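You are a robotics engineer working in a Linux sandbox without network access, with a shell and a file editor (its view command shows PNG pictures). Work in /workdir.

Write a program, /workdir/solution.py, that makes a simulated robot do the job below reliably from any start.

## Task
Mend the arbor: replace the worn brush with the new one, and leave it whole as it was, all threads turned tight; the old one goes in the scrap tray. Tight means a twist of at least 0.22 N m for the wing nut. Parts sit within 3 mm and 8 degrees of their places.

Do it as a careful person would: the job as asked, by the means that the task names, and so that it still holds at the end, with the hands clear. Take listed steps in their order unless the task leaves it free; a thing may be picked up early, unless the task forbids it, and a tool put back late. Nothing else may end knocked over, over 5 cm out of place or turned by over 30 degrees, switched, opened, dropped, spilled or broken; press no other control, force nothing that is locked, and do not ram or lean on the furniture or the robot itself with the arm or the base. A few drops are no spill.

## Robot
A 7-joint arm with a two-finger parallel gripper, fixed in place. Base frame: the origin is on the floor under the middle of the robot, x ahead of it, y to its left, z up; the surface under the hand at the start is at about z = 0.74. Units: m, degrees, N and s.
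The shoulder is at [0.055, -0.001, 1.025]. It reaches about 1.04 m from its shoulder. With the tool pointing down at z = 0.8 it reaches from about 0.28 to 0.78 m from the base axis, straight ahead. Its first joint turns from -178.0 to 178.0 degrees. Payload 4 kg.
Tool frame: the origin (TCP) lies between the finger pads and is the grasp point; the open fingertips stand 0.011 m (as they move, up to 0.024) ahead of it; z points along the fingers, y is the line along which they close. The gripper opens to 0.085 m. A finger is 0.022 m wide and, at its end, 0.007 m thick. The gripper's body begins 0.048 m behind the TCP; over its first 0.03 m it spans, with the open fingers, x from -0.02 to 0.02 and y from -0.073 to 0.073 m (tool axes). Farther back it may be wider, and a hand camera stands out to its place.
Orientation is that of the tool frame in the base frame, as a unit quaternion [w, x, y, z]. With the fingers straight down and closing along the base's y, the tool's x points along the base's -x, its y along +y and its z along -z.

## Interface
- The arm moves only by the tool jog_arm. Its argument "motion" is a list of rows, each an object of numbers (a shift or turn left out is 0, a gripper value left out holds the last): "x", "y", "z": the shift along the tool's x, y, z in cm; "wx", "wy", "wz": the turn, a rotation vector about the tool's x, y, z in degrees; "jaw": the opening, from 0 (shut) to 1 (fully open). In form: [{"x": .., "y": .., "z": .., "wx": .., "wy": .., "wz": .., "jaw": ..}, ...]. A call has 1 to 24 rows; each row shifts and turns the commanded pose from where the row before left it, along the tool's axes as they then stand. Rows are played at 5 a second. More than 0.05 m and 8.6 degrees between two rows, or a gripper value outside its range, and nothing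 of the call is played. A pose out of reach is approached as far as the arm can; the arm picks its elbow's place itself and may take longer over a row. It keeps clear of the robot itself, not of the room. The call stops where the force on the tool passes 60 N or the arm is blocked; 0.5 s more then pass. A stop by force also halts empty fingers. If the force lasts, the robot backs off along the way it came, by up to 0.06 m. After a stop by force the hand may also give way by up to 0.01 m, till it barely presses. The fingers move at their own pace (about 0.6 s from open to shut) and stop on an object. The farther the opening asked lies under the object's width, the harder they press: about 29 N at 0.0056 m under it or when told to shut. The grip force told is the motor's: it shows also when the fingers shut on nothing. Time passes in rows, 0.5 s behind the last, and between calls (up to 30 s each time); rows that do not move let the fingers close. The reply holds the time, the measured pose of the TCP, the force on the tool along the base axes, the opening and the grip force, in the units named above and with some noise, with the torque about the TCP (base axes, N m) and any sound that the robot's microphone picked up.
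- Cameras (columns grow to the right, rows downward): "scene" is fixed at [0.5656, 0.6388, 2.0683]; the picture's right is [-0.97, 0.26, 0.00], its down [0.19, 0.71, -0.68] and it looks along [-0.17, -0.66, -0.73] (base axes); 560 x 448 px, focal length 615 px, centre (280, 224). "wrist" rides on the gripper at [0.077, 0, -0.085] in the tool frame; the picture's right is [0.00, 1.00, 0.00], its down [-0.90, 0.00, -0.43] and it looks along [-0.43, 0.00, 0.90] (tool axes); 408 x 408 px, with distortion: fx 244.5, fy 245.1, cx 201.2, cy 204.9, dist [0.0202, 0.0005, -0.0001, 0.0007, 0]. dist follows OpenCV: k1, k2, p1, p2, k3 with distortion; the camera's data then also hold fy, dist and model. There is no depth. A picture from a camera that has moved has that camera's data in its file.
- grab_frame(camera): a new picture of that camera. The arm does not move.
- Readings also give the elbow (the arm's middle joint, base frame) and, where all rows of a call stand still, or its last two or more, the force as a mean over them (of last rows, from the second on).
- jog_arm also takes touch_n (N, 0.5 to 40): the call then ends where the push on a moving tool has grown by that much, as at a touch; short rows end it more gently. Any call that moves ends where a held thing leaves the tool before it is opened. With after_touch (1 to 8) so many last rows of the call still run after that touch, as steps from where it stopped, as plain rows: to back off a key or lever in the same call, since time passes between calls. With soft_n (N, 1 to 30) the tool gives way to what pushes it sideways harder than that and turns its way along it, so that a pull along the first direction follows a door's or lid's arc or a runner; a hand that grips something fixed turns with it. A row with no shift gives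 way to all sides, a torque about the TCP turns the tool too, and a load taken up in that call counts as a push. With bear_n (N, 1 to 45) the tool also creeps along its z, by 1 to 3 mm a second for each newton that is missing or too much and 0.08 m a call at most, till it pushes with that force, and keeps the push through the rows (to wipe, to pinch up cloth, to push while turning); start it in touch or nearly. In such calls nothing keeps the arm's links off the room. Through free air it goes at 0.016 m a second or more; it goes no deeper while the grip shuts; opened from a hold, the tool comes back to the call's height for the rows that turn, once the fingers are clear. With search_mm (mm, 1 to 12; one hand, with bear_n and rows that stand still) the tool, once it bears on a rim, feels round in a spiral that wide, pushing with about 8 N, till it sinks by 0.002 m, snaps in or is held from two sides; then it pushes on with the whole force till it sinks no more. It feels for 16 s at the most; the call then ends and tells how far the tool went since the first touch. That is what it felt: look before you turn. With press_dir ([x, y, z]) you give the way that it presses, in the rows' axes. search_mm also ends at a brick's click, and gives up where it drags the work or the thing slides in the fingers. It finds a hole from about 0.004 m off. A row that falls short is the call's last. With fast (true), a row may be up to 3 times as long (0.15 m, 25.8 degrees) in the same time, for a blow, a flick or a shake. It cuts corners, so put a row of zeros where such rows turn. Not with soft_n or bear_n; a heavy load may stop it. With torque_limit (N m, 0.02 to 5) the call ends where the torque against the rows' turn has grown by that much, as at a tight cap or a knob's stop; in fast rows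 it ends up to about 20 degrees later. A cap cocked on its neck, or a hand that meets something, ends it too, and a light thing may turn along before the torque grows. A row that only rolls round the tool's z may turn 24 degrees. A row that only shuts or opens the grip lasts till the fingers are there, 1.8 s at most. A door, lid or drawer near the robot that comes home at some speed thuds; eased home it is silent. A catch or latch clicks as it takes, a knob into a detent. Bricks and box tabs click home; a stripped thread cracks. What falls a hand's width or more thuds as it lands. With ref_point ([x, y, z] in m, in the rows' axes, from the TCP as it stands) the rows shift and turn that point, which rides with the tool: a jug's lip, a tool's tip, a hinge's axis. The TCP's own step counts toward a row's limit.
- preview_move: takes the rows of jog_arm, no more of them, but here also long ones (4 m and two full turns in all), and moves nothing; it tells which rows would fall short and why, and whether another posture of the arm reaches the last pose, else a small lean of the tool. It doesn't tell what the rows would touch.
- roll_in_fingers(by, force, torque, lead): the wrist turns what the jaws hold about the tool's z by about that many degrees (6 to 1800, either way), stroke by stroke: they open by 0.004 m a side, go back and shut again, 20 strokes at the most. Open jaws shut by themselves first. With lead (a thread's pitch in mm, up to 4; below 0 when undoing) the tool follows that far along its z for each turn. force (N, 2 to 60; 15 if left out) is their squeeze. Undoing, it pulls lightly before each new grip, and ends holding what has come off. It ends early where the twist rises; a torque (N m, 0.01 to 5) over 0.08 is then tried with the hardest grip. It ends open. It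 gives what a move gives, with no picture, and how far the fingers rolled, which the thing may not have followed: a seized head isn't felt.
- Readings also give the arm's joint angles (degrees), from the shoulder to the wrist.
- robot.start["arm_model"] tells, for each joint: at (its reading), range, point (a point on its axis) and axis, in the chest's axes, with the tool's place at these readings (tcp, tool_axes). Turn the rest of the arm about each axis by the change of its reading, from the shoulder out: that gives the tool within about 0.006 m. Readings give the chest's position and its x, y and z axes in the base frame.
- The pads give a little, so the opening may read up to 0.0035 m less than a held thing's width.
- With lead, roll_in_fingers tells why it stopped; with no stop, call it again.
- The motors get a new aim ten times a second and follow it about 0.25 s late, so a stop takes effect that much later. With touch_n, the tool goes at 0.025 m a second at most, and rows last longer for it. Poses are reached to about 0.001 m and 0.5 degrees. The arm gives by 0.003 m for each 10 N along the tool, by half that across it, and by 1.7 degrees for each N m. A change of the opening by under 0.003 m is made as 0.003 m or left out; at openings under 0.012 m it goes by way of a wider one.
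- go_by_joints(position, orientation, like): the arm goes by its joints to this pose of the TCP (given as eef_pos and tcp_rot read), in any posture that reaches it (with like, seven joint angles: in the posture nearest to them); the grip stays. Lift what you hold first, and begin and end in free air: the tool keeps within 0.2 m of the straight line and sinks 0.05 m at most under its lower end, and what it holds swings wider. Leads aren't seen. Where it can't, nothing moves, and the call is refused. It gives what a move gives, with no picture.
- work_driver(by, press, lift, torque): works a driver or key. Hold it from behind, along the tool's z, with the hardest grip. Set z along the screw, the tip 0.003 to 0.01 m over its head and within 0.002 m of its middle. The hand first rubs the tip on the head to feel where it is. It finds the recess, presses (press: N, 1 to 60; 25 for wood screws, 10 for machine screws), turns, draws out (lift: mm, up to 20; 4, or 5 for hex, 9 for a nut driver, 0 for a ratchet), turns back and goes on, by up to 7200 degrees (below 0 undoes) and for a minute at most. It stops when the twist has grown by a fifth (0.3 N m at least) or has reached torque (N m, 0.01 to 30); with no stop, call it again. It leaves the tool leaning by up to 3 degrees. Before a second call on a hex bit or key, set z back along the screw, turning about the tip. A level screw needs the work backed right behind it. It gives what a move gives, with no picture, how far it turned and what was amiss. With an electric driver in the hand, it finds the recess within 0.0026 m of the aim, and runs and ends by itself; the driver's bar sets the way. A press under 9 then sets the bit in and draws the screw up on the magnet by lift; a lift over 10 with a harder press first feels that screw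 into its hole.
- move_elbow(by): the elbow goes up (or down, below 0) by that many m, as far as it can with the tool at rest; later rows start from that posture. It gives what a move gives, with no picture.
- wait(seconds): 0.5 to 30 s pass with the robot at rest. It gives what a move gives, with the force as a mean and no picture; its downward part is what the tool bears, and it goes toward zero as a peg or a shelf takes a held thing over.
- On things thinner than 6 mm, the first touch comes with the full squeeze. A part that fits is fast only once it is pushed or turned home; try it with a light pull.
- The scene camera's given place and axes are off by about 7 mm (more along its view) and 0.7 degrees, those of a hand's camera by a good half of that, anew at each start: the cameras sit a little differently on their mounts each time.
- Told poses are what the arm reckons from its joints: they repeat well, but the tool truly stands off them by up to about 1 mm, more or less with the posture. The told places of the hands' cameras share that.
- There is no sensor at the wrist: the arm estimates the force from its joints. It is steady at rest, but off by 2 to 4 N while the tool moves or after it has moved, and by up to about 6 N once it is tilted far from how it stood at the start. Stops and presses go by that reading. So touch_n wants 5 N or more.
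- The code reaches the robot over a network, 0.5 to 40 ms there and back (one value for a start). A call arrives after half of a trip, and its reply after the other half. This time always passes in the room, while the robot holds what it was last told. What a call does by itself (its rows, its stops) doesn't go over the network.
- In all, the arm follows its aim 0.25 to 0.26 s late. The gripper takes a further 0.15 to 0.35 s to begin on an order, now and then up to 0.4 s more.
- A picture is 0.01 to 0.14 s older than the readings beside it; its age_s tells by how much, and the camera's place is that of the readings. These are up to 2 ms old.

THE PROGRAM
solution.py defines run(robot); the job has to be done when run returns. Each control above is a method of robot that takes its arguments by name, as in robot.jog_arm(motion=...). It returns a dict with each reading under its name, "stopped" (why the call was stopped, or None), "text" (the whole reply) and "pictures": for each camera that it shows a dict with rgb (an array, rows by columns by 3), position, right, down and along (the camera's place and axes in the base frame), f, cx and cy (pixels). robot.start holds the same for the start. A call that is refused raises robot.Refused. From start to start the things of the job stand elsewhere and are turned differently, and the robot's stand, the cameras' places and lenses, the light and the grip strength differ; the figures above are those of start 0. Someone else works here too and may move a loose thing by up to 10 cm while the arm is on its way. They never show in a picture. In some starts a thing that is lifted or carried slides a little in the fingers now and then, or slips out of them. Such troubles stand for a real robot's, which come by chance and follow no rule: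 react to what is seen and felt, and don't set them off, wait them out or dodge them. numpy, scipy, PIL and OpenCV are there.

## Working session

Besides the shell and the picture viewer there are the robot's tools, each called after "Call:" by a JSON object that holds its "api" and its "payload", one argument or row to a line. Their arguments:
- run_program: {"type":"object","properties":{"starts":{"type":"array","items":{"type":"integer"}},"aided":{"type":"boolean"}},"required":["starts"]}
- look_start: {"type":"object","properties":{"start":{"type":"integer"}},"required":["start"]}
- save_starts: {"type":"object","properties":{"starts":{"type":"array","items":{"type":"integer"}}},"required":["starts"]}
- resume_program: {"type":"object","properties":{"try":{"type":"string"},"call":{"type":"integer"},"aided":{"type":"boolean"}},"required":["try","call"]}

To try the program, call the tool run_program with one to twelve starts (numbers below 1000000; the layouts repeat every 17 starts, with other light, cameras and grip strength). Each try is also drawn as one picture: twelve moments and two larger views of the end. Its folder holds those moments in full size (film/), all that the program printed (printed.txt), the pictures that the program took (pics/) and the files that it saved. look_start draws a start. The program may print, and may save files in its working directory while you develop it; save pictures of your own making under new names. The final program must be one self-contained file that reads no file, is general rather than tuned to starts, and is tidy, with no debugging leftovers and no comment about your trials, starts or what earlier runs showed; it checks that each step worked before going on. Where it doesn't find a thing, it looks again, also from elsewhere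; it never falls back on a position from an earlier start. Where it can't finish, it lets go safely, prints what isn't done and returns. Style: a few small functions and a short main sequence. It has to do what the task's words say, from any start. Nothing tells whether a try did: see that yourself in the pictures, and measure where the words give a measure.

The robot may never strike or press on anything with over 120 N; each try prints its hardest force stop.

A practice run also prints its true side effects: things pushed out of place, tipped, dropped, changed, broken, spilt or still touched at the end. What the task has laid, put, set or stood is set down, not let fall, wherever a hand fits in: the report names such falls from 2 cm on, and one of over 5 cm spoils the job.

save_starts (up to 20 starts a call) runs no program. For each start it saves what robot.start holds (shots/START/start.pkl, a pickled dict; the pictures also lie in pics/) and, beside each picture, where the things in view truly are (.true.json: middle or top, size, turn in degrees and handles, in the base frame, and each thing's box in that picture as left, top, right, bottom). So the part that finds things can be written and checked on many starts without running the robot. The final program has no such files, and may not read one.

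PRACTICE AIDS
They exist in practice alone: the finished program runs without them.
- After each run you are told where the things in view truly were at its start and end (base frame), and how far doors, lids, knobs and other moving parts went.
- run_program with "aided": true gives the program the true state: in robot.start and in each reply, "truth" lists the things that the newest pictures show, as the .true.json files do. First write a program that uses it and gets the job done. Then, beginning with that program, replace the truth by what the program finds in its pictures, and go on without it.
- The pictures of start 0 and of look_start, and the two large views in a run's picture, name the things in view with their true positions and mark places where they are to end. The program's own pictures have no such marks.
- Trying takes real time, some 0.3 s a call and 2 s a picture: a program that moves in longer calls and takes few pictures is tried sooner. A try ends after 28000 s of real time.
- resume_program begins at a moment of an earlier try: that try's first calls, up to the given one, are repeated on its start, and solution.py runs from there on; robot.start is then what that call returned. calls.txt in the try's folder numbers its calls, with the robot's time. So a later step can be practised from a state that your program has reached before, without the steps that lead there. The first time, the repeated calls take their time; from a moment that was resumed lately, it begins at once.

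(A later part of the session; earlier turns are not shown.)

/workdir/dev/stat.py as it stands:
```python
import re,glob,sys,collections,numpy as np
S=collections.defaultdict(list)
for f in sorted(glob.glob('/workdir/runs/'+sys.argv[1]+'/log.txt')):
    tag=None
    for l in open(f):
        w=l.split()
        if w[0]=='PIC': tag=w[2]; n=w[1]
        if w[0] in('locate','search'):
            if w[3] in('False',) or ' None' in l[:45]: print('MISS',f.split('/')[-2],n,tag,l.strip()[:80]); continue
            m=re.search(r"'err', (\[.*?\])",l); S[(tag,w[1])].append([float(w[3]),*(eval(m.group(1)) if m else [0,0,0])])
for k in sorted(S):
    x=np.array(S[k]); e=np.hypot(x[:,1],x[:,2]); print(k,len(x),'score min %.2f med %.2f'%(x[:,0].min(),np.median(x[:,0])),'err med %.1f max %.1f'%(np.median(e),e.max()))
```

Call:
{"api": "run_program", "payload": {
  "starts": [34,35,36,37,38,40,41,42,43,44,45,46],
  "aided": true
}}

```text
start 34: the program ran to its end; ended at 654 s after 431 calls; force stops 0; side effects: none; picture: runs/018_start34/film.png
truly, at the start (base frame, m): arbor vise middle [0.399, -0.517, 0.804], turned -98.0 degrees; new brush middle [0.515, -0.287, 0.755], turned -153.0 degrees; brass brush middle [0.4, -0.509, 0.846], turned -98.0 degrees; clamp washer middle [0.4, -0.509, 0.855], turned -98.0 degrees; wing nut middle [0.4, -0.509, 0.868], turned -98.0 degrees; worn brush middle [0.4, -0.509, 0.834], turned -98.0 degrees; scrap tray top [0.144, -0.613, 0.744], turned -150.0 degrees
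truly, at the end (base frame, m): arbor vise middle [0.399, -0.517, 0.804], turned -98.0 degrees; new brush middle [0.4, -0.509, 0.834], turned -107.0 degrees; brass brush middle [0.4, -0.51, 0.846], turned -26.0 degrees; clamp washer middle [0.401, -0.509, 0.855], turned -128.0 degrees; wing nut middle [0.4, -0.509, 0.868], turned -4.0 degrees; worn brush middle [0.144, -0.614, 0.75], turned -103.0 degrees; scrap tray top [0.144, -0.613, 0.744], turned -150.0 degrees; leaflet middle [0.542, -0.662, 0.873], turned -135.0 degrees; peg board middle [0.529, -0.328, 0.752], turned -139.0 degrees; scrap tray middle [0.144, -0.613, 0.757], turned -150.0 degrees
436.7 the clamp washer has moved; 7 attempts left
tight 0.8 0.07 1.7 13
The new brush is on the arbor, the wing nut is tight and the worn brush is in the scrap tray.
time 654.1 mount [-3.2  -2.53  8.33 -0.09  0.02  0.03]

start 35: the program ran to its end; ended at 641 s after 414 calls; force stops 0; side effects: none; picture: runs/018_start35/film.png
truly, at the start (base frame, m): arbor vise middle [0.393, -0.533, 0.804], turned -160.0 degrees; new brush middle [0.387, -0.31, 0.755], turned 11.0 degrees; brass brush middle [0.4, -0.53, 0.846], turned -160.0 degrees; clamp washer middle [0.4, -0.53, 0.855], turned -160.0 degrees; wing nut middle [0.4, -0.53, 0.868], turned -160.0 degrees; worn brush middle [0.4, -0.53, 0.834], turned -160.0 degrees; scrap tray top [0.156, -0.645, 0.744], turned -150.0 degrees; peg board middle [0.519, -0.331, 0.752], turned -141.0 degrees
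truly, at the end (base frame, m): arbor vise middle [0.393, -0.533, 0.804], turned -160.0 degrees; new brush middle [0.4, -0.53, 0.834], turned 108.0 degrees; brass brush middle [0.4, -0.53, 0.846], turned -134.0 degrees; clamp washer middle [0.4, -0.53, 0.855], turned -139.0 degrees; wing nut middle [0.4, -0.53, 0.868], turned -154.0 degrees; worn brush middle [0.155, -0.644, 0.75], turned -163.0 degrees; scrap tray top [0.156, -0.645, 0.744], turned -150.0 degrees; leaflet middle [0.611, -0.589, 0.873], turned -135.0 degrees; peg board middle [0.519, -0.331, 0.752], turned -141.0 degrees; scrap tray middle [0.156, -0.645, 0.757], turned -150.0 degrees
tight 0.86 0.07 1.76 13
The new brush is on the arbor, the wing nut is tight and the worn brush is in the scrap tray.
time 641.1 mount [-0.53 -0.81  0.44 -0.03 -0.06 -0.02]

start 36: the program ran to its end; ended at 663 s after 436 calls; force stops 0; side effects: none; picture: runs/018_start36/film.png
truly, at the start (base frame, m): arbor vise middle [0.198, -0.373, 0.804], turned -106.0 degrees; new brush middle [0.505, -0.269, 0.755], turned 93.0 degrees; brass brush middle [0.2, -0.365, 0.846], turned -106.0 degrees; clamp washer middle [0.2, -0.365, 0.855], turned -106.0 degrees; wing nut middle [0.2, -0.365, 0.868], turned -106.0 degrees; worn brush middle [0.2, -0.365, 0.834], turned -106.0 degrees; scrap tray top [0.261, -0.555, 0.744], turned -118.0 degrees; scrap tray middle [0.261, -0.555, 0.757], turned -118.0 degrees
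truly, at the end (base frame, m): arbor vise middle [0.198, -0.373, 0.804], turned -106.0 degrees; new brush middle [0.2, -0.365, 0.834], turned 82.0 degrees; brass brush middle [0.2, -0.365, 0.846], turned -87.0 degrees; clamp washer middle [0.2, -0.365, 0.855], turned -60.0 degrees; wing nut middle [0.2, -0.365, 0.868], turned -13.0 degrees; worn brush middle [0.26, -0.555, 0.75], turned -62.0 degrees; scrap tray top [0.261, -0.555, 0.744], turned -118.0 degrees; scrap tray middle [0.261, -0.555, 0.757], turned -118.0 degrees
53.4 a finger met something beside the new brush; 7 attempts left
408.0 the brass brush did not come along; 7 attempts left
tight 0.71 0.02 1.48 12
The new brush is on the arbor, the wing nut is tight and the worn brush is in the scrap tray.
time 663.5 mount [ 3.5  -2.05  2.11  0.01  0.23  0.06]

start 37: the program ran to its end; ended at 620 s after 407 calls; force stops 0; side effects: none; picture: runs/018_start37/film.png
truly, at the start (base frame, m): arbor vise middle [0.255, -0.451, 0.804], turned -127.0 degrees; new brush middle [0.46, -0.326, 0.755], turned 102.0 degrees; brass brush middle [0.26, -0.445, 0.846], turned -127.0 degrees; clamp washer middle [0.26, -0.445, 0.855], turned -127.0 degrees; wing nut middle [0.26, -0.445, 0.868], turned -127.0 degrees; worn brush middle [0.26, -0.445, 0.834], turned -127.0 degrees; scrap tray top [0.114, -0.611, 0.744], turned -120.0 degrees; scrap tray middle [0.114, -0.611, 0.757], turned -120.0 degrees
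truly, at the end (base frame, m): arbor vise middle [0.255, -0.452, 0.804], turned -127.0 degrees; new brush middle [0.261, -0.446, 0.834], turned 155.0 degrees; brass brush middle [0.26, -0.446, 0.846], turned -126.0 degrees; clamp washer middle [0.261, -0.445, 0.855], turned -127.0 degrees; wing nut middle [0.26, -0.445, 0.868], turned 21.0 degrees; worn brush middle [0.114, -0.611, 0.75], turned -92.0 degrees; scrap tray top [0.114, -0.611, 0.744], turned -120.0 degrees; scrap tray middle [0.114, -0.611, 0.757], turned -120.0 degrees; leaflet middle [0.497, -0.677, 0.873], turned -134.0 degrees; peg board middle [0.496, -0.349, 0.752], turned -131.0 degrees
tight 0.58 -0.055 1.35 12
The new brush is on the arbor, the wing nut is tight and the worn brush is in the scrap tray.
time 620.1 mount [ 1.09 -0.48 -9.42  0.18  0.32  0.09]

start 38: the program ran to its end; ended at 797 s after 503 calls; force stops 0; side effects: none; picture: runs/018_start38/film.png
truly, at the start (base frame, m): arbor vise middle [0.272, -0.406, 0.804], turned -145.0 degrees; new brush middle [0.559, -0.298, 0.755], turned 40.0 degrees; brass brush middle [0.279, -0.401, 0.846], turned -145.0 degrees; clamp washer middle [0.279, -0.401, 0.855], turned -145.0 degrees; wing nut middle [0.279, -0.401, 0.868], turned -145.0 degrees; worn brush middle [0.279, -0.401, 0.834], turned -145.0 degrees; scrap tray top [0.197, -0.636, 0.744], turned -148.0 degrees; peg board middle [0.568, -0.342, 0.752], turned -140.0 degrees
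truly, at the end (base frame, m): arbor vise middle [0.272, -0.406, 0.804], turned -144.0 degrees; new brush middle [0.278, -0.401, 0.834], turned 33.0 degrees; brass brush middle [0.278, -0.401, 0.846], turned 173.0 degrees; clamp washer middle [0.279, -0.401, 0.855], turned 161.0 degrees; wing nut middle [0.279, -0.401, 0.868], turned 25.0 degrees; worn brush middle [0.197, -0.636, 0.75], turned -140.0 degrees; scrap tray top [0.197, -0.636, 0.744], turned -148.0 degrees; scrap tray middle [0.197, -0.636, 0.757], turned -148.0 degrees; peg board middle [0.568, -0.342, 0.752], turned -140.0 degrees
truly, parts that move: card tray right inner wall turns from 90 (shut) to 0 (open) degrees: -0 at the start, -0 to -0 on the way, -0 at the end; card tray right outer wall turns from 90 (shut) to 0 (open) degrees: 0 at the start, 0 to 0 on the way, 0 at the end
63.9 the arm was stopped in row 6: the held thing left the tool; the commanded pose is now the measured one; 7 attempts left
452.9 the brass brush did not go on the arbor; 7 attempts left
514.1 the brass brush did not go on the arbor; 6 attempts left
tight 0.72 0.04 1.68 13
The new brush is on the arbor, the wing nut is tight and the worn brush is in the scrap tray.
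time 796.7 mount [-1.36  0.83  3.38 -0.18 -0.05 -0.01]

start 40: the program ran to its end; ended at 660 s after 431 calls; force stops 0; side effects: none; picture: runs/018_start40/film.png
truly, at the start (base frame, m): arbor vise middle [0.575, -0.037, 0.804], turned -67.0 degrees; new brush middle [0.508, 0.2, 0.755], turned -42.0 degrees; brass brush middle [0.572, -0.03, 0.846], turned -67.0 degrees; clamp washer middle [0.572, -0.03, 0.855], turned -67.0 degrees; wing nut middle [0.572, -0.03, 0.868], turned -67.0 degrees; worn brush middle [0.572, -0.03, 0.834], turned -67.0 degrees; scrap tray top [0.479, -0.257, 0.744], turned -59.0 degrees; peg board middle [0.547, 0.2, 0.752], turned -94.0 degrees
truly, at the end (base frame, m): arbor vise middle [0.575, -0.037, 0.804], turned -67.0 degrees; new brush middle [0.573, -0.03, 0.834], turned -58.0 degrees; brass brush middle [0.572, -0.03, 0.846], turned -26.0 degrees; clamp washer middle [0.572, -0.03, 0.855], turned -57.0 degrees; wing nut middle [0.572, -0.03, 0.868], turned 43.0 degrees; worn brush middle [0.479, -0.257, 0.75], turned -28.0 degrees; scrap tray top [0.479, -0.257, 0.744], turned -59.0 degrees; leaflet middle [0.787, -0.144, 0.873], turned -89.0 degrees; peg board middle [0.547, 0.2, 0.752], turned -94.0 degrees; scrap tray middle [0.479, -0.257, 0.757], turned -59.0 degrees
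351.1 the new brush has moved; 7 attempts left
tight 0.69 -0.01 1.36 13
The new brush is on the arbor, the wing nut is tight and the worn brush is in the scrap tray.
time 659.5 mount [-1.47 -0.39 -1.64  0.14  0.02  0.02]

start 41: the program ran to its end; ended at 663 s after 417 calls; force stops 0; side effects: none; picture: runs/018_start41/film.png
truly, at the start (base frame, m): arbor vise middle [0.371, -0.5, 0.804], turned -175.0 degrees; new brush middle [0.562, -0.319, 0.755], turned 79.0 degrees; brass brush middle [0.379, -0.499, 0.846], turned -175.0 degrees; clamp washer middle [0.379, -0.499, 0.855], turned -175.0 degrees; wing nut middle [0.379, -0.499, 0.868], turned -175.0 degrees; worn brush middle [0.379, -0.499, 0.834], turned -175.0 degrees; scrap tray top [0.176, -0.573, 0.744], turned -135.0 degrees; peg board middle [0.552, -0.304, 0.752], turned -122.0 degrees
truly, at the end (base frame, m): arbor vise middle [0.371, -0.499, 0.804], turned -175.0 degrees; new brush middle [0.379, -0.498, 0.834], turned -87.0 degrees; brass brush middle [0.379, -0.498, 0.846], turned -130.0 degrees; clamp washer middle [0.379, -0.498, 0.855], turned 145.0 degrees; wing nut middle [0.379, -0.498, 0.868], turned -157.0 degrees; worn brush middle [0.175, -0.572, 0.75], turned -163.0 degrees; scrap tray top [0.176, -0.573, 0.744], turned -135.0 degrees; leaflet middle [0.542, -0.662, 0.873], turned -135.0 degrees; scrap tray middle [0.176, -0.573, 0.757], turned -135.0 degrees; peg board middle [0.552, -0.304, 0.752], turned -122.0 degrees
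tight 0.64 -0.05 2.14 13
The new brush is on the arbor, the wing nut is tight and the worn brush is in the scrap tray.
time 662.5 mount [-1.07 -0.92 -1.1   0.13 -0.01  0.01]

start 42: the program ran to its end; ended at 660 s after 433 calls; force stops 0; side effects: none; picture: runs/018_start42/film.png
truly, at the start (base frame, m): arbor vise middle [0.43, -0.413, 0.804], turned -121.0 degrees; new brush middle [0.625, -0.245, 0.755], turned 127.0 degrees; brass brush middle [0.434, -0.406, 0.846], turned -121.0 degrees; clamp washer middle [0.434, -0.406, 0.855], turned -121.0 degrees; wing nut middle [0.434, -0.406, 0.868], turned -121.0 degrees; worn brush middle [0.434, -0.406, 0.834], turned -121.0 degrees; scrap tray top [0.25, -0.536, 0.744], turned -137.0 degrees
truly, at the end (base frame, m): arbor vise middle [0.43, -0.413, 0.804], turned -121.0 degrees; new brush middle [0.434, -0.406, 0.834], turned 123.0 degrees; brass brush middle [0.434, -0.406, 0.846], turned -161.0 degrees; clamp washer middle [0.434, -0.406, 0.855], turned -12.0 degrees; wing nut middle [0.434, -0.406, 0.868], turned 6.0 degrees; worn brush middle [0.25, -0.536, 0.75], turned -123.0 degrees; scrap tray top [0.25, -0.536, 0.744], turned -137.0 degrees; scrap tray middle [0.25, -0.536, 0.757], turned -137.0 degrees; leaflet middle [0.614, -0.654, 0.873], turned -135.0 degrees; peg board middle [0.67, -0.261, 0.752], turned -141.0 degrees
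249.0 the arm was stopped in row 6: the held thing left the tool; the commanded pose is now the measured one; 7 attempts left
441.1 the arm was stopped in row 3: the held thing left the tool; the commanded pose is now the measured one; 7 attempts left
tight 0.74 0.0 1.45 13
The new brush is on the arbor, the wing nut is tight and the worn brush is in the scrap tray.
time 659.6 mount [-0.13 -0.06  2.87 -0.08  0.1   0.05]

start 43: the program ran to its end; ended at 631 s after 407 calls; force stops 0; side effects: none; picture: runs/018_start43/film.png
truly, at the start (base frame, m): arbor vise middle [0.408, -0.539, 0.804], turned -146.0 degrees; new brush middle [0.601, -0.397, 0.755], turned -158.0 degrees; brass brush middle [0.415, -0.534, 0.846], turned -146.0 degrees; clamp washer middle [0.415, -0.534, 0.855], turned -146.0 degrees; wing nut middle [0.415, -0.534, 0.868], turned -146.0 degrees; worn brush middle [0.415, -0.534, 0.834], turned -146.0 degrees; scrap tray top [0.264, -0.746, 0.744], turned -107.0 degrees; peg board middle [0.632, -0.443, 0.752], turned -134.0 degrees
truly, at the end (base frame, m): arbor vise middle [0.408, -0.539, 0.804], turned -146.0 degrees; new brush middle [0.415, -0.535, 0.834], turned -158.0 degrees; brass brush middle [0.415, -0.535, 0.846], turned -147.0 degrees; clamp washer middle [0.415, -0.535, 0.855], turned 162.0 degrees; wing nut middle [0.415, -0.535, 0.868], turned -155.0 degrees; worn brush middle [0.263, -0.751, 0.75], turned -109.0 degrees; scrap tray top [0.264, -0.746, 0.744], turned -107.0 degrees; peg board middle [0.632, -0.443, 0.752], turned -134.0 degrees; scrap tray middle [0.264, -0.746, 0.757], turned -107.0 degrees; leaflet middle [0.691, -0.721, 0.873], turned -132.0 degrees
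tight 0.7 0.055 1.81 12
The new brush is on the arbor, the wing nut is tight and the worn brush is in the scrap tray.
time 631.2 mount [-2.49  1.65 -4.85  0.    0.07  0.07]

start 44: the program ran to its end; ended at 734 s after 485 calls; force stops 0; side effects: none; picture: runs/018_start44/film.png
truly, at the start (base frame, m): arbor vise middle [0.482, -0.406, 0.804], turned -91.0 degrees; new brush middle [0.704, -0.272, 0.755], turned 141.0 degrees; brass brush middle [0.482, -0.398, 0.846], turned -91.0 degrees; clamp washer middle [0.482, -0.398, 0.855], turned -91.0 degrees; wing nut middle [0.482, -0.398, 0.868], turned -91.0 degrees; worn brush middle [0.482, -0.398, 0.834], turned -91.0 degrees; scrap tray top [0.321, -0.603, 0.744], turned -131.0 degrees; peg board middle [0.743, -0.269, 0.752], turned -130.0 degrees
truly, at the end (base frame, m): arbor vise middle [0.482, -0.406, 0.804], turned -91.0 degrees; new brush middle [0.482, -0.398, 0.834], turned 12.0 degrees; brass brush middle [0.481, -0.398, 0.846], turned -71.0 degrees; clamp washer middle [0.482, -0.398, 0.855], turned -99.0 degrees; wing nut middle [0.482, -0.398, 0.868], turned 13.0 degrees; worn brush middle [0.319, -0.603, 0.75], turned -92.0 degrees; scrap tray top [0.321, -0.603, 0.744], turned -131.0 degrees; scrap tray middle [0.321, -0.603, 0.757], turned -131.0 degrees; leaflet middle [0.616, -0.7, 0.873], turned -125.0 degrees; peg board middle [0.743, -0.269, 0.752], turned -130.0 degrees
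55.3 a finger met something beside the new brush; 7 attempts left
391.6 the new brush did not go on the arbor; 7 attempts left
tight 0.49 -0.14 2.24 12
The new brush is on the arbor, the wing nut is tight and the worn brush is in the scrap tray.
time 733.8 mount [-4.47  1.68  0.68 -0.12 -0.12 -0.02]

start 45: the program ran to its end; ended at 676 s after 429 calls; force stops 0; side effects: none; picture: runs/018_start45/film.png
truly, at the start (base frame, m): arbor vise middle [0.436, -0.432, 0.804], turned -110.0 degrees; new brush middle [0.533, -0.248, 0.755], turned 121.0 degrees; brass brush middle [0.439, -0.425, 0.846], turned -110.0 degrees; clamp washer middle [0.439, -0.425, 0.855], turned -110.0 degrees; wing nut middle [0.439, -0.425, 0.868], turned -110.0 degrees; worn brush middle [0.439, -0.425, 0.834], turned -110.0 degrees; scrap tray top [0.266, -0.548, 0.744], turned -141.0 degrees; scrap tray middle [0.266, -0.548, 0.757], turned -141.0 degrees
truly, at the end (base frame, m): arbor vise middle [0.436, -0.432, 0.804], turned -110.0 degrees; new brush middle [0.44, -0.425, 0.834], turned -150.0 degrees; brass brush middle [0.44, -0.425, 0.846], turned -120.0 degrees; clamp washer middle [0.44, -0.425, 0.855], turned -31.0 degrees; wing nut middle [0.439, -0.425, 0.868], turned -1.0 degrees; worn brush middle [0.266, -0.548, 0.75], turned -109.0 degrees; scrap tray top [0.266, -0.548, 0.744], turned -141.0 degrees; leaflet middle [0.602, -0.592, 0.873], turned -137.0 degrees; scrap tray middle [0.266, -0.548, 0.757], turned -141.0 degrees; peg board middle [0.604, -0.235, 0.752], turned -144.0 degrees
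399.6 the arm was stopped in row 4: the held thing left the tool; the commanded pose is now the measured one; 7 attempts left
tight 0.83 0.12 1.48 13
The new brush is on the arbor, the wing nut is tight and the worn brush is in the scrap tray.
time 675.9 mount [-1.14 -1.76  3.    0.04 -0.02  0.01]

start 46: the program ran to its end; ended at 626 s after 412 calls; force stops 0; side effects: none; picture: runs/018_start46/film.png
truly, at the start (base frame, m): arbor vise middle [0.52, -0.43, 0.804], turned -98.0 degrees; new brush middle [0.675, -0.204, 0.757], turned 85.0 degrees; brass brush middle [0.522, -0.422, 0.846], turned -98.0 degrees; clamp washer middle [0.522, -0.422, 0.855], turned -98.0 degrees; wing nut middle [0.522, -0.422, 0.868], turned -98.0 degrees; worn brush middle [0.522, -0.422, 0.834], turned -98.0 degrees; scrap tray top [0.297, -0.49, 0.744], turned -152.0 degrees
truly, at the end (base frame, m): arbor vise middle [0.521, -0.43, 0.804], turned -98.0 degrees; new brush middle [0.522, -0.423, 0.834], turned 61.0 degrees; brass brush middle [0.522, -0.422, 0.846], turned -139.0 degrees; clamp washer middle [0.522, -0.423, 0.855], turned -109.0 degrees; wing nut middle [0.522, -0.422, 0.868], turned 30.0 degrees; worn brush middle [0.298, -0.489, 0.75], turned -117.0 degrees; scrap tray top [0.297, -0.49, 0.744], turned -152.0 degrees; leaflet middle [0.682, -0.594, 0.873], turned -132.0 degrees; scrap tray middle [0.297, -0.49, 0.757], turned -152.0 degrees; peg board middle [0.672, -0.24, 0.752], turned -140.0 degrees
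tight 0.69 0.07 2.06 13
The new brush is on the arbor, the wing nut is tight and the worn brush is in the scrap tray.
time 626.1 mount [-4.02  3.66  0.37 -0.09  0.05  0.06]
```

```bash
cd /workdir; python3 dev/stat.py '018*' | grep -v "7 sight search new"; for s in 36 44; do echo == $s; grep -n -B12 -A6 MISHAP runs/018_start$s/log.txt | cut -c1-190; done
```

```text
MISS 018_start34 52 straddle locate clamp washer 0.00 None off None
MISS 018_start40 38 straddle locate new brush 0.00 None off None
('approach', 'brass') 28 score min 0.66 med 0.82 err med 1.1 max 2.3
('approach', 'clamp') 27 score min 0.49 med 0.70 err med 1.2 max 5.6
('approach', 'new') 29 score min 0.54 med 0.82 err med 1.3 max 10.8
('approach', 'wing') 36 score min 0.43 med 0.69 err med 1.1 max 2.2
('approach', 'worn') 12 score min 0.54 med 0.64 err med 1.2 max 1.9
('find_arbor', 'clamp') 12 score min 0.35 med 0.49 err med 3.9 max 7.2
('find_arbor', 'wing') 60 score min 0.25 med 0.51 err med 2.9 max 7.2
('put_on_arbor', 'brass') 14 score min 0.71 med 0.86 err med 1.2 max 2.7
('put_on_arbor', 'clamp') 12 score min 0.38 med 0.59 err med 1.2 max 2.0
('put_on_arbor', 'new') 13 score min 0.76 med 0.85 err med 0.9 max 4.2
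('put_on_arbor', 'wing') 12 score min 0.55 med 0.77 err med 1.2 max 2.5
('release', 'brass') 26 score min 0.65 med 0.82 err med 1.1 max 1.9
('release', 'clamp') 23 score min 0.46 med 0.83 err med 1.1 max 1.9
('release', 'new') 25 score min 0.49 med 0.75 err med 1.2 max 1.8
('release', 'wing') 36 score min 0.40 med 0.69 err med 1.1 max 2.0
('release', 'worn') 12 score min 0.68 med 0.83 err med 1.2 max 2.0
('sight', 'backing') 13 score min 0.46 med 0.56 err med 0.0 max 0.0
('sight', 'brass') 40 score min 0.64 med 0.80 err med 1.0 max 2.0
('sight', 'clamp') 41 score min 0.44 med 0.96 err med 1.1 max 2.7
('sight', 'new') 57 score min 0.44 med 0.66 err med 1.2 max 16.8
('sight', 'wing') 36 score min 0.49 med 0.62 err med 1.1 max 2.4
('sight', 'worn') 12 score min 0.52 med 0.59 err med 1.1 max 1.9
('straddle', 'brass') 28 score min 0.68 med 0.88 err med 1.3 max 3.1
('straddle', 'clamp') 25 score min 0.42 med 0.70 err med 1.2 max 1.8
('straddle', 'new') 26 score min 0.79 med 0.90 err med 1.2 max 2.0
('straddle', 'wing') 36 score min 0.44 med 0.60 err med 1.0 max 2.5
('straddle', 'worn') 12 score min 0.53 med 0.70 err med 1.2 max 2.0
== 36
29-  PIC 8 sight new
30-    search new brush 0.77 ([0.4891, -0.2744, 0.77], 'err', [-15.9, -5.4, 21.0], 'tilt', 0, 'yaw', 93.0)
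31-40.5 sight new [0.4472, -0.2474, 0.9546] F [-0.3, -0.6, -1.3] Tz 0.13 w 0.0852 j7 2.2   
32-  PIC 9 sight new
33-    search new brush 0.62 ([0.5043, -0.2706, 0.77], 'err', [-0.7, -1.6, 21.0], 'tilt', 0, 'yaw', 93.0)
34-44.7 approach new [0.5046, -0.2703, 0.9243] F [-0.8, 0.4, -1.8] Tz 0.12 w 0.0712 j7 -76.4   
35-48.6 approach new [0.5046, -0.27, 0.8396] F [-1.4, 0.1, -0.3] Tz 0.24 w 0.0712 j7 -73.4 ['touch_n']  
36-  PIC 10 approach new
37-    locate new brush 0.55 ([0.4989, -0.2777, 0.77], 'err', [-6.1, -8.7, 21.0], 'tilt', 0, 'yaw', 93.0) off [-5.4, -7.1, 0.0]
38-    height new brush 0.7496
39-50.6 straddle new [0.5045, -0.2693, 0.7958] F [-0.4, 0.1, -1.2] Tz 0.18 w 0.0712 j7 -71.9   
40-53.4 straddle new [0.5047, -0.2695, 0.7796] F [-0.4, 0.2, 1.0] Tz 0.12 w 0.0716 j7 -71.4 ['touch_n'] stopped in row 11: the force on the tool changed by as much as was asked; the commande
41:>> MISHAP a finger met something beside the new brush
42-55.1 let_go new [0.5048, -0.269, 0.9257] F [-0.7, -1.1, -3.0] Tz -0.04 w 0.0712 j7 -76.0   
43-58.0 sight new [0.4617, -0.2437, 0.9558] F [0.3, -0.1, -1.2] Tz 0.12 w 0.0712 j7 2.8   
44-  PIC 11 sight new
45-    search new brush 0.72 ([0.5042, -0.2683, 0.749], 'err', [-0.8, 0.7, -0.0], 'tilt', 0, 'yaw', 93.0)
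46-60.5 approach new [0.5043, -0.2682, 0.9243] F [-1.4, 1.5, -0.5] Tz 0.22 w 0.0712 j7 -14.6   
47-65.4 approach new [0.504, -0.2681, 0.8188] F [-0.1, -1.2, -0.2] Tz 0.16 w 0.0712 j7 -13.0 ['touch_n']  
--
268-    search brass brush 0.95 ([0.1147, -0.5253, 0.74], 'err', [-0.3, 0.7, -0.0], 'tilt', 0, 'yaw', -121.0)
269-393.8 approach brass [0.1145, -0.5252, 0.9249] F [-0.8, 0.5, -1.2] Tz -0.04 w 0.0716 j7 -30.5   
270-399.1 approach brass [0.1142, -0.5252, 0.8095] F [-1.4, 1.1, 0.0] Tz 0.12 w 0.0716 j7 -25.7 ['touch_n']  
271-  PIC 46 approach brass
272-    locate brass brush 1.00 ([0.1142, -0.5255, 0.74], 'err', [-0.8, 0.5, -0.0], 'tilt', 0, 'yaw', -121.0) off [-0.5, -0.2, 0.0]
273-    height brass brush 0.7389
274-400.9 straddle brass [0.1144, -0.5254, 0.7862] F [-0.6, 2.0, -0.5] Tz 0.01 w 0.0716 j7 -24.8   
275-404.0 straddle brass [0.1144, -0.5255, 0.7613] F [-0.9, 0.9, -0.1] Tz 0.05 w 0.0716 j7 -23.7 ['touch_n']  
276-  PIC 47 straddle brass
277-    locate brass brush 0.97 ([0.1143, -0.5265, 0.74], 'err', [-0.7, -0.5, -0.0], 'tilt', 0, 'yaw', -121.0) off [0.1, -1.0, 0.0]
278-406.7 squeeze brass [0.1144, -0.5256, 0.7616] F [-1.1, 1.1, -0.1] Tz 0.05 w 0.0572 j7 -23.7   
279-408.0 pick brass [0.1137, -0.5256, 0.7847] F [0.1, 1.0, -2.3] Tz 0.0 w 0.046 j7 -24.5 ['touch_n'] stopped in row 6: the held thing left the tool; the commanded pose is now the measured o
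280:>> MISHAP the brass brush did not come along
281-409.2 let_go brass [0.1138, -0.5257, 0.7848] F [0.5, 0.8, -2.2] Tz 0.01 w 0.0592 j7 -24.6   
282-410.7 let_go brass [0.1135, -0.5257, 0.9251] F [-1.4, -0.5, -0.8] Tz 0.05 w 0.0592 j7 -30.3   
283-412.6 sight brass [0.1083, -0.476, 0.955] F [-1.3, -0.6, -1.4] Tz 0.11 w 0.0592 j7 12.6   
284-  PIC 48 sight brass
285-    search brass brush 0.96 ([0.114, -0.5242, 0.74], 'err', [-0.0, 0.8, -0.0], 'tilt', 0, 'yaw', -122.0)
286-415.1 approach brass [0.1134, -0.5244, 0.924] F [-0.3, 0.9, -1.5] Tz 0.2 w 0.0712 j7 -4.3   
== 44
29-  PIC 8 sight new
30-    search new brush 0.62 ([0.6912, -0.2771, 0.77], 'err', [-12.8, -5.1, 21.0], 'tilt', 0, 'yaw', 141.0)
31-43.3 sight new [0.6456, -0.2564, 0.9551] F [-0.9, -0.7, 0.3] Tz -0.03 w 0.0851 j7 0.9   
32-  PIC 9 sight new
33-    search new brush 0.52 ([0.7046, -0.2741, 0.77], 'err', [0.6, -2.1, 21.0], 'tilt', 0, 'yaw', 141.0)
34-46.4 approach new [0.7051, -0.2743, 0.9244] F [-2.2, -0.9, 0.5] Tz -0.11 w 0.071 j7 -37.8   
35-50.3 approach new [0.7045, -0.274, 0.8398] F [-1.0, -0.3, 1.7] Tz -0.18 w 0.071 j7 -37.2 ['touch_n']  
36-  PIC 10 approach new
37-    locate new brush 0.54 ([0.7088, -0.2817, 0.77], 'err', [4.8, -9.7, 21.0], 'tilt', 0, 'yaw', 141.0) off [4.2, -7.6, 0.0]
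38-    height new brush 0.7487
39-52.2 straddle new [0.704, -0.2733, 0.7952] F [-1.0, -0.7, 2.8] Tz -0.11 w 0.071 j7 -37.0   
40-55.3 straddle new [0.7062, -0.2724, 0.7753] F [-1.9, -0.7, 7.8] Tz -0.09 w 0.072 j7 -36.6 ['touch_n']  
41:>> MISHAP a finger met something beside the new brush
42-57.0 let_go new [0.704, -0.2732, 0.9247] F [-1.4, -1.0, -0.5] Tz -0.22 w 0.071 j7 -37.7   
43-58.7 sight new [0.658, -0.2543, 0.9553] F [-0.9, 0.6, 0.7] Tz -0.16 w 0.071 j7 1.4   
44-  PIC 11 sight new
45-    search new brush 0.61 ([0.7293, -0.2584, 0.749], 'err', [-0.7, -1.4, -0.0], 'tilt', 0, 'yaw', 141.0)
46-62.9 approach new [0.7293, -0.2585, 0.9257] F [-1.2, -2.2, 0.8] Tz -0.04 w 0.071 j7 78.2   
47-67.8 approach new [0.7289, -0.2579, 0.8188] F [-1.1, -0.4, 1.2] Tz -0.06 w 0.071 j7 78.0 ['touch_n']  
--
248-374.8 pick new [0.3688, -0.3005, 0.9255] F [-2.3, 0.3, -0.1] Tz -0.16 w 0.0579 j7 -30.2   
249-376.5 sight backing [0.4447, -0.3649, 0.9544] F [-0.8, 0.0, -0.8] Tz -0.06 w 0.057 j7 4.8   
250-  PIC 41 sight backing
251-    search backing washer 0.59 [0.4811, -0.3998, 0.822]
252-378.7 put_on_arbor new [0.4816, -0.3989, 0.904] F [-2.2, -0.4, 0.0] Tz -0.03 w 0.057 j7 4.8   
253-  PIC 42 put_on_arbor new
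254-    locate new brush 0.87 ([0.4839, -0.402, 0.8827], 'err', [2.9, -3.0, 5.7], 'tilt', 0, 'yaw', 36.0) off [2.4, -3.1, 0.0]
255-380.4 put_on_arbor new [0.4791, -0.3953, 0.8947] F [-2.0, -0.8, 3.0] Tz -0.23 w 0.057 j7 4.8   
256-381.6 put_on_arbor new [0.4791, -0.395, 0.8947] F [-1.5, -0.3, 1.7] Tz -0.15 w 0.057 j7 4.9 ['touch_n'] stopped in row 3: the force on the tool changed by as much as was asked; the comma
257-390.2 put_on_arbor new [0.4813, -0.3984, 0.8549] F [-0.5, 0.0, 2.5] Tz -0.18 w 0.057 j7 5.5 ['bear_n', 'search_mm'] stopped in row 2: it sank and bears again, or is held from two sides; 
258-391.6 put_on_arbor new [0.4813, -0.3985, 0.8548] F [-1.2, -0.1, 2.7] Tz -0.18 w 0.057 j7 5.5 ['touch_n'] stopped in row 4: the force on the tool changed by as much as was asked; the comm
259-    rest new brush 0.0053 [ 4.3  0.8 21.5]
260:>> MISHAP the new brush did not go on the arbor
261-393.4 set_down new [0.4815, -0.3984, 0.9239] F [-0.8, -0.3, 0.7] Tz -0.23 w 0.057 j7 4.8   
262-395.9 set_down new [0.3136, -0.3746, 0.9244] F [-2.0, 0.1, -1.0] Tz -0.12 w 0.057 j7 24.5   
263-397.4 set_down new [0.3138, -0.3748, 0.8004] F [-2.2, -0.9, -0.2] Tz -0.09 w 0.057 j7 26.6   
264-399.3 set_down new [0.3142, -0.3743, 0.7691] F [-0.9, -1.0, 0.3] Tz -0.14 w 0.057 j7 27.0 ['touch_n']  
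265-400.7 set_down new [0.3148, -0.375, 0.7668] F [-1.0, -0.7, 1.3] Tz -0.11 w 0.057 j7 27.1 ['touch_n'] stopped in row 5: the force on the tool changed by as much as was asked; the commande
266-401.9 release new [0.3148, -0.3751, 0.7668] F [-0.9, -1.0, 1.0] Tz -0.14 w 0.0707 j7 27.1   
```

```bash
cd /workdir; for s in 38 42 45; do echo == $s; grep -n -B9 -A10 MISHAP runs/018_start$s/log.txt | cut -c1-190; done
```

```text
== 38
38-    height new brush 0.75
39-52.4 straddle new [0.558, -0.2984, 0.7951] F [0.4, 0.5, 0.9] Tz -0.04 w 0.0711 j7 63.4   
40-55.5 straddle new [0.557, -0.2981, 0.7703] F [0.2, -0.5, 0.0] Tz 0.08 w 0.0711 j7 63.1 ['touch_n']  
41-  PIC 11 straddle new
42-    locate new brush 0.83 ([0.5581, -0.2979, 0.749], 'err', [-0.9, 0.1, -0.0], 'tilt', 0, 'yaw', 40.0) off [0.3, 0.3, 0.0]
43-58.2 squeeze new [0.5572, -0.2981, 0.7708] F [0.1, -0.6, -0.3] Tz 0.08 w 0.0581 j7 63.1   
44-60.7 pick new [0.5581, -0.298, 0.8155] F [1.1, 1.3, 0.0] Tz -0.01 w 0.0581 j7 63.5 ['touch_n']  
45-62.0 pick new [0.5573, -0.2985, 0.9252] F [0.9, -0.5, -1.4] Tz -0.04 w 0.0581 j7 64.8   
46-63.9 set_down new [0.4769, -0.3952, 0.9247] F [-0.3, 0.7, -1.0] Tz 0.0 w 0.0041 j7 37.1  stopped in row 6: the held thing left the tool; the commanded pose is now the measured one 
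47:>> MISHAP the arm was stopped in row 6: the held thing left the tool; the commanded pose is now the measured one
48-65.5 let_go new [0.477, -0.3952, 0.9249] F [0.0, 0.8, -1.7] Tz 0.01 w 0.053 j7 37.1   
49-67.0 sight new [0.4404, -0.3609, 0.9554] F [0.6, 0.6, -0.8] Tz -0.04 w 0.053 j7 4.4   
50-  PIC 12 sight new
51-    search new brush 0.66 ([0.495, -0.3651, 0.749], 'err', [-1.0, -0.1, -0.0], 'tilt', 0, 'yaw', 27.0)
52-69.2 sight new [0.4569, -0.3327, 0.9555] F [-0.3, 0.7, -1.2] Tz -0.03 w 0.053 j7 4.0   
53-  PIC 13 sight new
54-    search new brush 0.69 ([0.4951, -0.3654, 0.749], 'err', [-0.9, -0.4, -0.0], 'tilt', 0, 'yaw', 27.0)
55-71.9 approach new [0.4954, -0.3656, 0.925] F [-0.8, 0.7, -0.8] Tz 0.02 w 0.0711 j7 -22.6   
56-76.8 approach new [0.4956, -0.3649, 0.8185] F [0.3, -0.2, 0.4] Tz 0.05 w 0.0711 j7 -21.0 ['touch_n']  
57-  PIC 14 approach new
--
292-    search new brush 0.65 ([0.2781, -0.401, 0.828], 'err', [-0.9, 0.0, -0.0], 'tilt', 0, 'yaw', 16.0)
293-429.4 put_on_arbor brass [0.2768, -0.4014, 0.9043] F [0.2, 0.6, -1.0] Tz 0.04 w 0.0575 j7 8.1   
294-  PIC 51 put_on_arbor brass
295-    locate brass brush 0.89 ([0.2761, -0.4008, 0.8825], 'err', [-1.9, 0.2, -0.5], 'tilt', 1, 'yaw', -113.0) off [-0.6, 0.6, 0.0]
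296-431.2 put_on_arbor brass [0.2783, -0.4017, 0.8934] F [-0.2, 0.5, -1.3] Tz 0.02 w 0.0575 j7 8.2   
297-434.4 put_on_arbor brass [0.2782, -0.4012, 0.8727] F [0.2, 0.7, -0.5] Tz 0.04 w 0.0575 j7 8.7 ['touch_n'] stopped in row 14: the force on the tool changed by as much as was asked; the co
298-452.2 put_on_arbor brass [0.2768, -0.3997, 0.8578] F [9.9, -1.2, 3.7] Tz 0.08 w 0.0571 j7 10.1 ['bear_n', 'search_mm']  
299-452.9 put_on_arbor brass [0.2768, -0.3998, 0.8578] F [8.4, 1.8, 8.8] Tz 0.1 w 0.0571 j7 10.1 ['touch_n']  
300-    rest brass brush -0.004 [-0.6  0.6 21.8]
301:>> MISHAP the brass brush did not go on the arbor
302-454.0 set_down brass [0.2711, -0.3995, 0.9218] F [0.0, 1.2, -1.6] Tz 0.05 w 0.0571 j7 8.0   
303-455.9 set_down brass [0.2521, -0.2487, 0.9234] F [0.2, -0.2, -0.7] Tz -0.07 w 0.0571 j7 -51.8   
304-457.5 set_down brass [0.2507, -0.2479, 0.7992] F [1.1, 0.7, -0.9] Tz 0.01 w 0.0571 j7 -38.9   
305-459.4 set_down brass [0.2503, -0.2479, 0.7678] F [-1.2, 0.8, 0.6] Tz 0.1 w 0.0571 j7 -35.9 ['touch_n']  
306-461.5 set_down brass [0.2506, -0.2478, 0.7601] F [-1.3, 1.1, 0.2] Tz 0.08 w 0.0571 j7 -34.7 ['touch_n'] stopped in row 8: the force on the tool changed by as much as was asked; the comma
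307-462.6 release brass [0.2507, -0.2478, 0.7601] F [-0.3, 1.9, -0.5] Tz 0.06 w 0.0707 j7 -35.3   
308-463.5 release brass [0.2503, -0.2477, 0.8107] F [0.8, 1.9, -1.0] Tz 0.09 w 0.0707 j7 -39.5   
309-  PIC 52 release brass
310-    locate brass brush 1.06 ([0.2488, -0.2488, 0.74], 'err', [-1.2, 0.2, -0.0], 'tilt', 0, 'yaw', -168.0) off [-8.4, 0.3, 0.0]
311-466.0 let_go brass [0.2521, -0.249, 0.925] F [0.1, 0.7, -1.4] Tz -0.12 w 0.0707 j7 -51.3   
--
329-    search new brush 0.66 ([0.2769, -0.4009, 0.828], 'err', [-1.1, 0.1, -0.0], 'tilt', 0, 'yaw', 33.0)
330-492.9 put_on_arbor brass [0.271, -0.4011, 0.9031] F [0.4, 2.1, -1.2] Tz 0.05 w 0.0568 j7 10.9   
331-  PIC 57 put_on_arbor brass
332-    locate brass brush 0.85 ([0.2709, -0.4015, 0.8813], 'err', [0.9, -2.5, 4.3], 'tilt', 1, 'yaw', -117.0) off [0.2, -0.6, 0.0]
333-494.7 put_on_arbor brass [0.2705, -0.3998, 0.8935] F [0.7, 2.0, 2.3] Tz 0.11 w 0.0568 j7 11.2   
334-495.8 put_on_arbor brass [0.2706, -0.3999, 0.8935] F [0.3, 1.2, 0.1] Tz 0.01 w 0.0568 j7 11.1 ['touch_n'] stopped in row 3: the force on the tool changed by as much as was asked; the com
335-512.9 put_on_arbor brass [0.2715, -0.3986, 0.8936] F [-1.1, 4.0, 6.8] Tz 0.13 w 0.0568 j7 11.2 ['bear_n', 'search_mm']  
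336-514.1 put_on_arbor brass [0.272, -0.3994, 0.8933] F [-0.2, 1.5, -0.1] Tz 0.01 w 0.0568 j7 11.0 ['touch_n'] stopped in row 3: the force on the tool changed by as much as was asked; the co
337-    rest brass brush 0.0317 [ 0.6  0.1 21.6]
338:>> MISHAP the brass brush did not go on the arbor
339-515.1 set_down brass [0.2706, -0.3996, 0.925] F [-0.3, 0.6, -2.3] Tz -0.06 w 0.0568 j7 10.5   
340-516.8 set_down brass [0.1114, -0.4808, 0.9243] F [0.3, 0.3, -0.5] Tz 0.01 w 0.0568 j7 5.3   
341-518.3 set_down brass [0.1115, -0.4802, 0.8007] F [-0.6, 0.9, -0.9] Tz 0.0 w 0.0568 j7 10.4   
342-520.2 set_down brass [0.1112, -0.4801, 0.77] F [-0.4, 0.0, -0.8] Tz 0.08 w 0.0568 j7 11.8 ['touch_n']  
343-521.9 set_down brass [0.1118, -0.4801, 0.7655] F [0.1, -0.1, -1.0] Tz 0.1 w 0.0568 j7 11.9 ['touch_n'] stopped in row 6: the force on the tool changed by as much as was asked; the comman
344-523.1 release brass [0.1118, -0.4802, 0.7656] F [0.0, -0.1, -0.4] Tz 0.1 w 0.0711 j7 11.9   
345-524.0 release brass [0.112, -0.4803, 0.8107] F [0.1, 0.3, 0.0] Tz -0.08 w 0.0711 j7 9.9   
346-  PIC 58 release brass
347-    locate brass brush 1.06 ([0.1111, -0.4779, 0.74], 'err', [-1.9, 0.1, -0.0], 'tilt', 0, 'yaw', -150.0) off [-2.1, 3.2, 0.0]
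348-526.5 let_go brass [0.1113, -0.4808, 0.9259] F [0.7, 0.9, -0.6] Tz -0.02 w 0.0711 j7 5.1   
== 42
146-    height clamp washer 0.8524
147-238.6 straddle clamp [0.4333, -0.4071, 0.9013] F [-0.8, -0.9, 1.6] Tz 0.07 w 0.0447 j7 6.3   
148-241.7 straddle clamp [0.4339, -0.4065, 0.8762] F [-0.9, 0.2, 0.9] Tz 0.1 w 0.0447 j7 6.6 ['touch_n']  
149-  PIC 21 straddle clamp
150-    locate clamp washer 0.99 ([0.4338, -0.4067, 0.852], 'err', [-1.2, -0.7, -0.0], 'tilt', 0, 'yaw', -120.0) off [0.3, -0.2, 0.0]
151-244.0 squeeze clamp [0.4341, -0.4065, 0.8767] F [-0.2, -0.4, 1.0] Tz 0.16 w 0.0307 j7 6.6   
152-246.5 pick clamp [0.4338, -0.4067, 0.9221] F [-0.1, -0.3, -0.4] Tz -0.1 w 0.0307 j7 6.1 ['touch_n']  
153-247.2 pick clamp [0.4338, -0.4068, 0.9249] F [-0.1, 0.4, -1.8] Tz -0.1 w 0.0307 j7 6.1   
154-249.0 set_down clamp [0.4736, -0.2595, 0.9252] F [0.4, -1.9, 0.0] Tz 0.06 w 0.0 j7 3.8  stopped in row 6: the held thing left the tool; the commanded pose is now the measured one 
155:>> MISHAP the arm was stopped in row 6: the held thing left the tool; the commanded pose is now the measured one
156-250.3 let_go clamp [0.4736, -0.2595, 0.9252] F [0.3, -1.5, 0.6] Tz 0.07 w 0.0536 j7 3.8   
157-251.2 sight clamp [0.4302, -0.2324, 0.9548] F [0.4, -1.6, 0.7] Tz 0.14 w 0.0536 j7 3.3   
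158-  PIC 22 sight clamp
159-    search clamp washer 0.56 ([0.5293, -0.1736, 0.74], 'err', [-0.7, -0.6, -0.0], 'tilt', 0, 'yaw', -79.0)
160-253.8 sight clamp [0.4825, -0.1564, 0.9547] F [-1.0, -1.8, 0.2] Tz -0.06 w 0.0536 j7 1.3   
161-  PIC 23 sight clamp
162-    search clamp washer 0.52 ([0.5298, -0.1737, 0.74], 'err', [-0.2, -0.7, -0.0], 'tilt', 0, 'yaw', -79.0)
163-257.4 approach clamp [0.5301, -0.1737, 0.925] F [-2.2, -0.9, 1.8] Tz 0.09 w 0.0455 j7 -60.1   
164-262.4 approach clamp [0.5298, -0.1742, 0.8102] F [-0.7, -1.3, 1.6] Tz 0.1 w 0.0455 j7 -56.7 ['touch_n']  
165-  PIC 24 approach clamp
--
297-    locate clamp washer 0.55 ([0.5293, -0.1742, 0.74], 'err', [-0.7, -1.2, -0.0], 'tilt', 0, 'yaw', -79.0) off [-0.6, -0.7, 0.0]
298-    height clamp washer 0.7384
299-431.9 straddle clamp [0.5288, -0.1749, 0.7895] F [-0.7, -0.9, 1.1] Tz 0.24 w 0.0447 j7 -54.9   
300-435.0 straddle clamp [0.529, -0.1743, 0.7646] F [-1.9, -0.5, 1.7] Tz 0.07 w 0.0447 j7 -54.2 ['touch_n']  
301-  PIC 54 straddle clamp
302-    locate clamp washer 0.47 ([0.5294, -0.174, 0.74], 'err', [-0.6, -1.0, -0.0], 'tilt', 0, 'yaw', -79.0) off [0.1, 0.2, 0.0]
303-437.6 squeeze clamp [0.5291, -0.1743, 0.7651] F [-2.2, -0.4, 1.9] Tz 0.05 w 0.0313 j7 -54.2   
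304-440.1 pick clamp [0.5292, -0.1741, 0.8094] F [-0.7, -0.9, -0.7] Tz 0.07 w 0.0313 j7 -55.5 ['touch_n']  
305-441.1 pick clamp [0.5292, -0.1742, 0.8889] F [-1.5, -2.0, -0.1] Tz 0.07 w 0.0 j7 -57.8  stopped in row 3: the held thing left the tool; the commanded pose is now the measured one 
306:>> MISHAP the arm was stopped in row 3: the held thing left the tool; the commanded pose is now the measured one
307-442.4 let_go clamp [0.5295, -0.1742, 0.8892] F [-1.7, -1.3, -0.1] Tz 0.06 w 0.0536 j7 -57.8   
308-443.3 let_go clamp [0.5291, -0.1738, 0.9253] F [-0.6, -1.4, -1.3] Tz 0.08 w 0.0536 j7 -58.8   
309-445.9 sight clamp [0.4822, -0.1575, 0.9557] F [-0.7, 0.4, 0.1] Tz 0.05 w 0.0536 j7 2.7   
310-  PIC 55 sight clamp
311-    search clamp washer 0.52 ([0.5325, -0.1739, 0.74], 'err', [-0.5, 0.1, -0.0], 'tilt', 0, 'yaw', -66.0)
312-449.6 approach clamp [0.5326, -0.1735, 0.9245] F [-0.8, -0.4, -1.1] Tz 0.21 w 0.0455 j7 -67.6   
313-454.9 approach clamp [0.5323, -0.1741, 0.81] F [-0.6, -1.0, 1.9] Tz 0.14 w 0.0455 j7 -63.7 ['touch_n']  
314-  PIC 56 approach clamp
315-    locate clamp washer 0.57 ([0.5319, -0.174, 0.74], 'err', [-1.1, 0.0, -0.0], 'tilt', 0, 'yaw', -66.0) off [-0.6, -0.1, 0.0]
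316-    height clamp washer 0.7395
== 45
257-    locate brass brush 0.69 ([0.2802, -0.2343, 0.74], 'err', [0.2, -0.3, -0.0], 'tilt', 0, 'yaw', -88.0) off [0.0, -0.1, 0.0]
258-    height brass brush 0.7398
259-389.9 straddle brass [0.2796, -0.2344, 0.7865] F [-1.0, -0.6, 0.1] Tz 0.14 w 0.0712 j7 -37.0   
260-393.0 straddle brass [0.2804, -0.2341, 0.7612] F [-0.9, 0.6, -1.8] Tz 0.12 w 0.0712 j7 -36.7 ['touch_n']  
261-  PIC 44 straddle brass
262-    locate brass brush 0.77 ([0.28, -0.2346, 0.74], 'err', [0.0, -0.6, -0.0], 'tilt', 0, 'yaw', -88.0) off [-0.2, -0.3, 0.0]
263-395.7 squeeze brass [0.2804, -0.2344, 0.7616] F [-0.7, 0.9, -2.1] Tz 0.07 w 0.058 j7 -36.9   
264-398.2 pick brass [0.2802, -0.2339, 0.8073] F [-0.5, 0.7, 0.7] Tz 0.09 w 0.058 j7 -37.1 ['touch_n']  
265-399.6 pick brass [0.2797, -0.2345, 0.9235] F [-0.5, -0.1, -1.2] Tz -0.04 w 0.0029 j7 -38.1  stopped in row 4: the held thing left the tool; the commanded pose is now the measured one 
266:>> MISHAP the arm was stopped in row 4: the held thing left the tool; the commanded pose is now the measured one
267-401.0 let_go brass [0.2796, -0.2344, 0.9235] F [-0.7, -0.2, -1.0] Tz -0.03 w 0.0533 j7 -38.2   
268-402.7 sight brass [0.2625, -0.2164, 0.9556] F [-1.5, -1.8, -1.3] Tz 0.11 w 0.0533 j7 1.3   
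269-  PIC 45 sight brass
270-    search brass brush 0.81 ([0.2773, -0.2334, 0.74], 'err', [0.3, -0.4, -0.0], 'tilt', 0, 'yaw', -88.0)
271-405.4 approach brass [0.2768, -0.233, 0.925] F [0.6, -0.2, 0.2] Tz 0.11 w 0.0715 j7 30.4   
272-410.6 approach brass [0.2773, -0.2334, 0.8094] F [-0.8, -0.7, -0.4] Tz 0.08 w 0.0712 j7 29.7 ['touch_n']  
273-  PIC 46 approach brass
274-    locate brass brush 0.99 ([0.2775, -0.2341, 0.74], 'err', [0.5, -1.1, -0.0], 'tilt', 0, 'yaw', -88.0) off [0.2, -0.7, 0.0]
275-    height brass brush 0.7394
276-412.4 straddle brass [0.2776, -0.2337, 0.7865] F [0.3, -1.0, -0.8] Tz 0.13 w 0.0712 j7 29.6   
```

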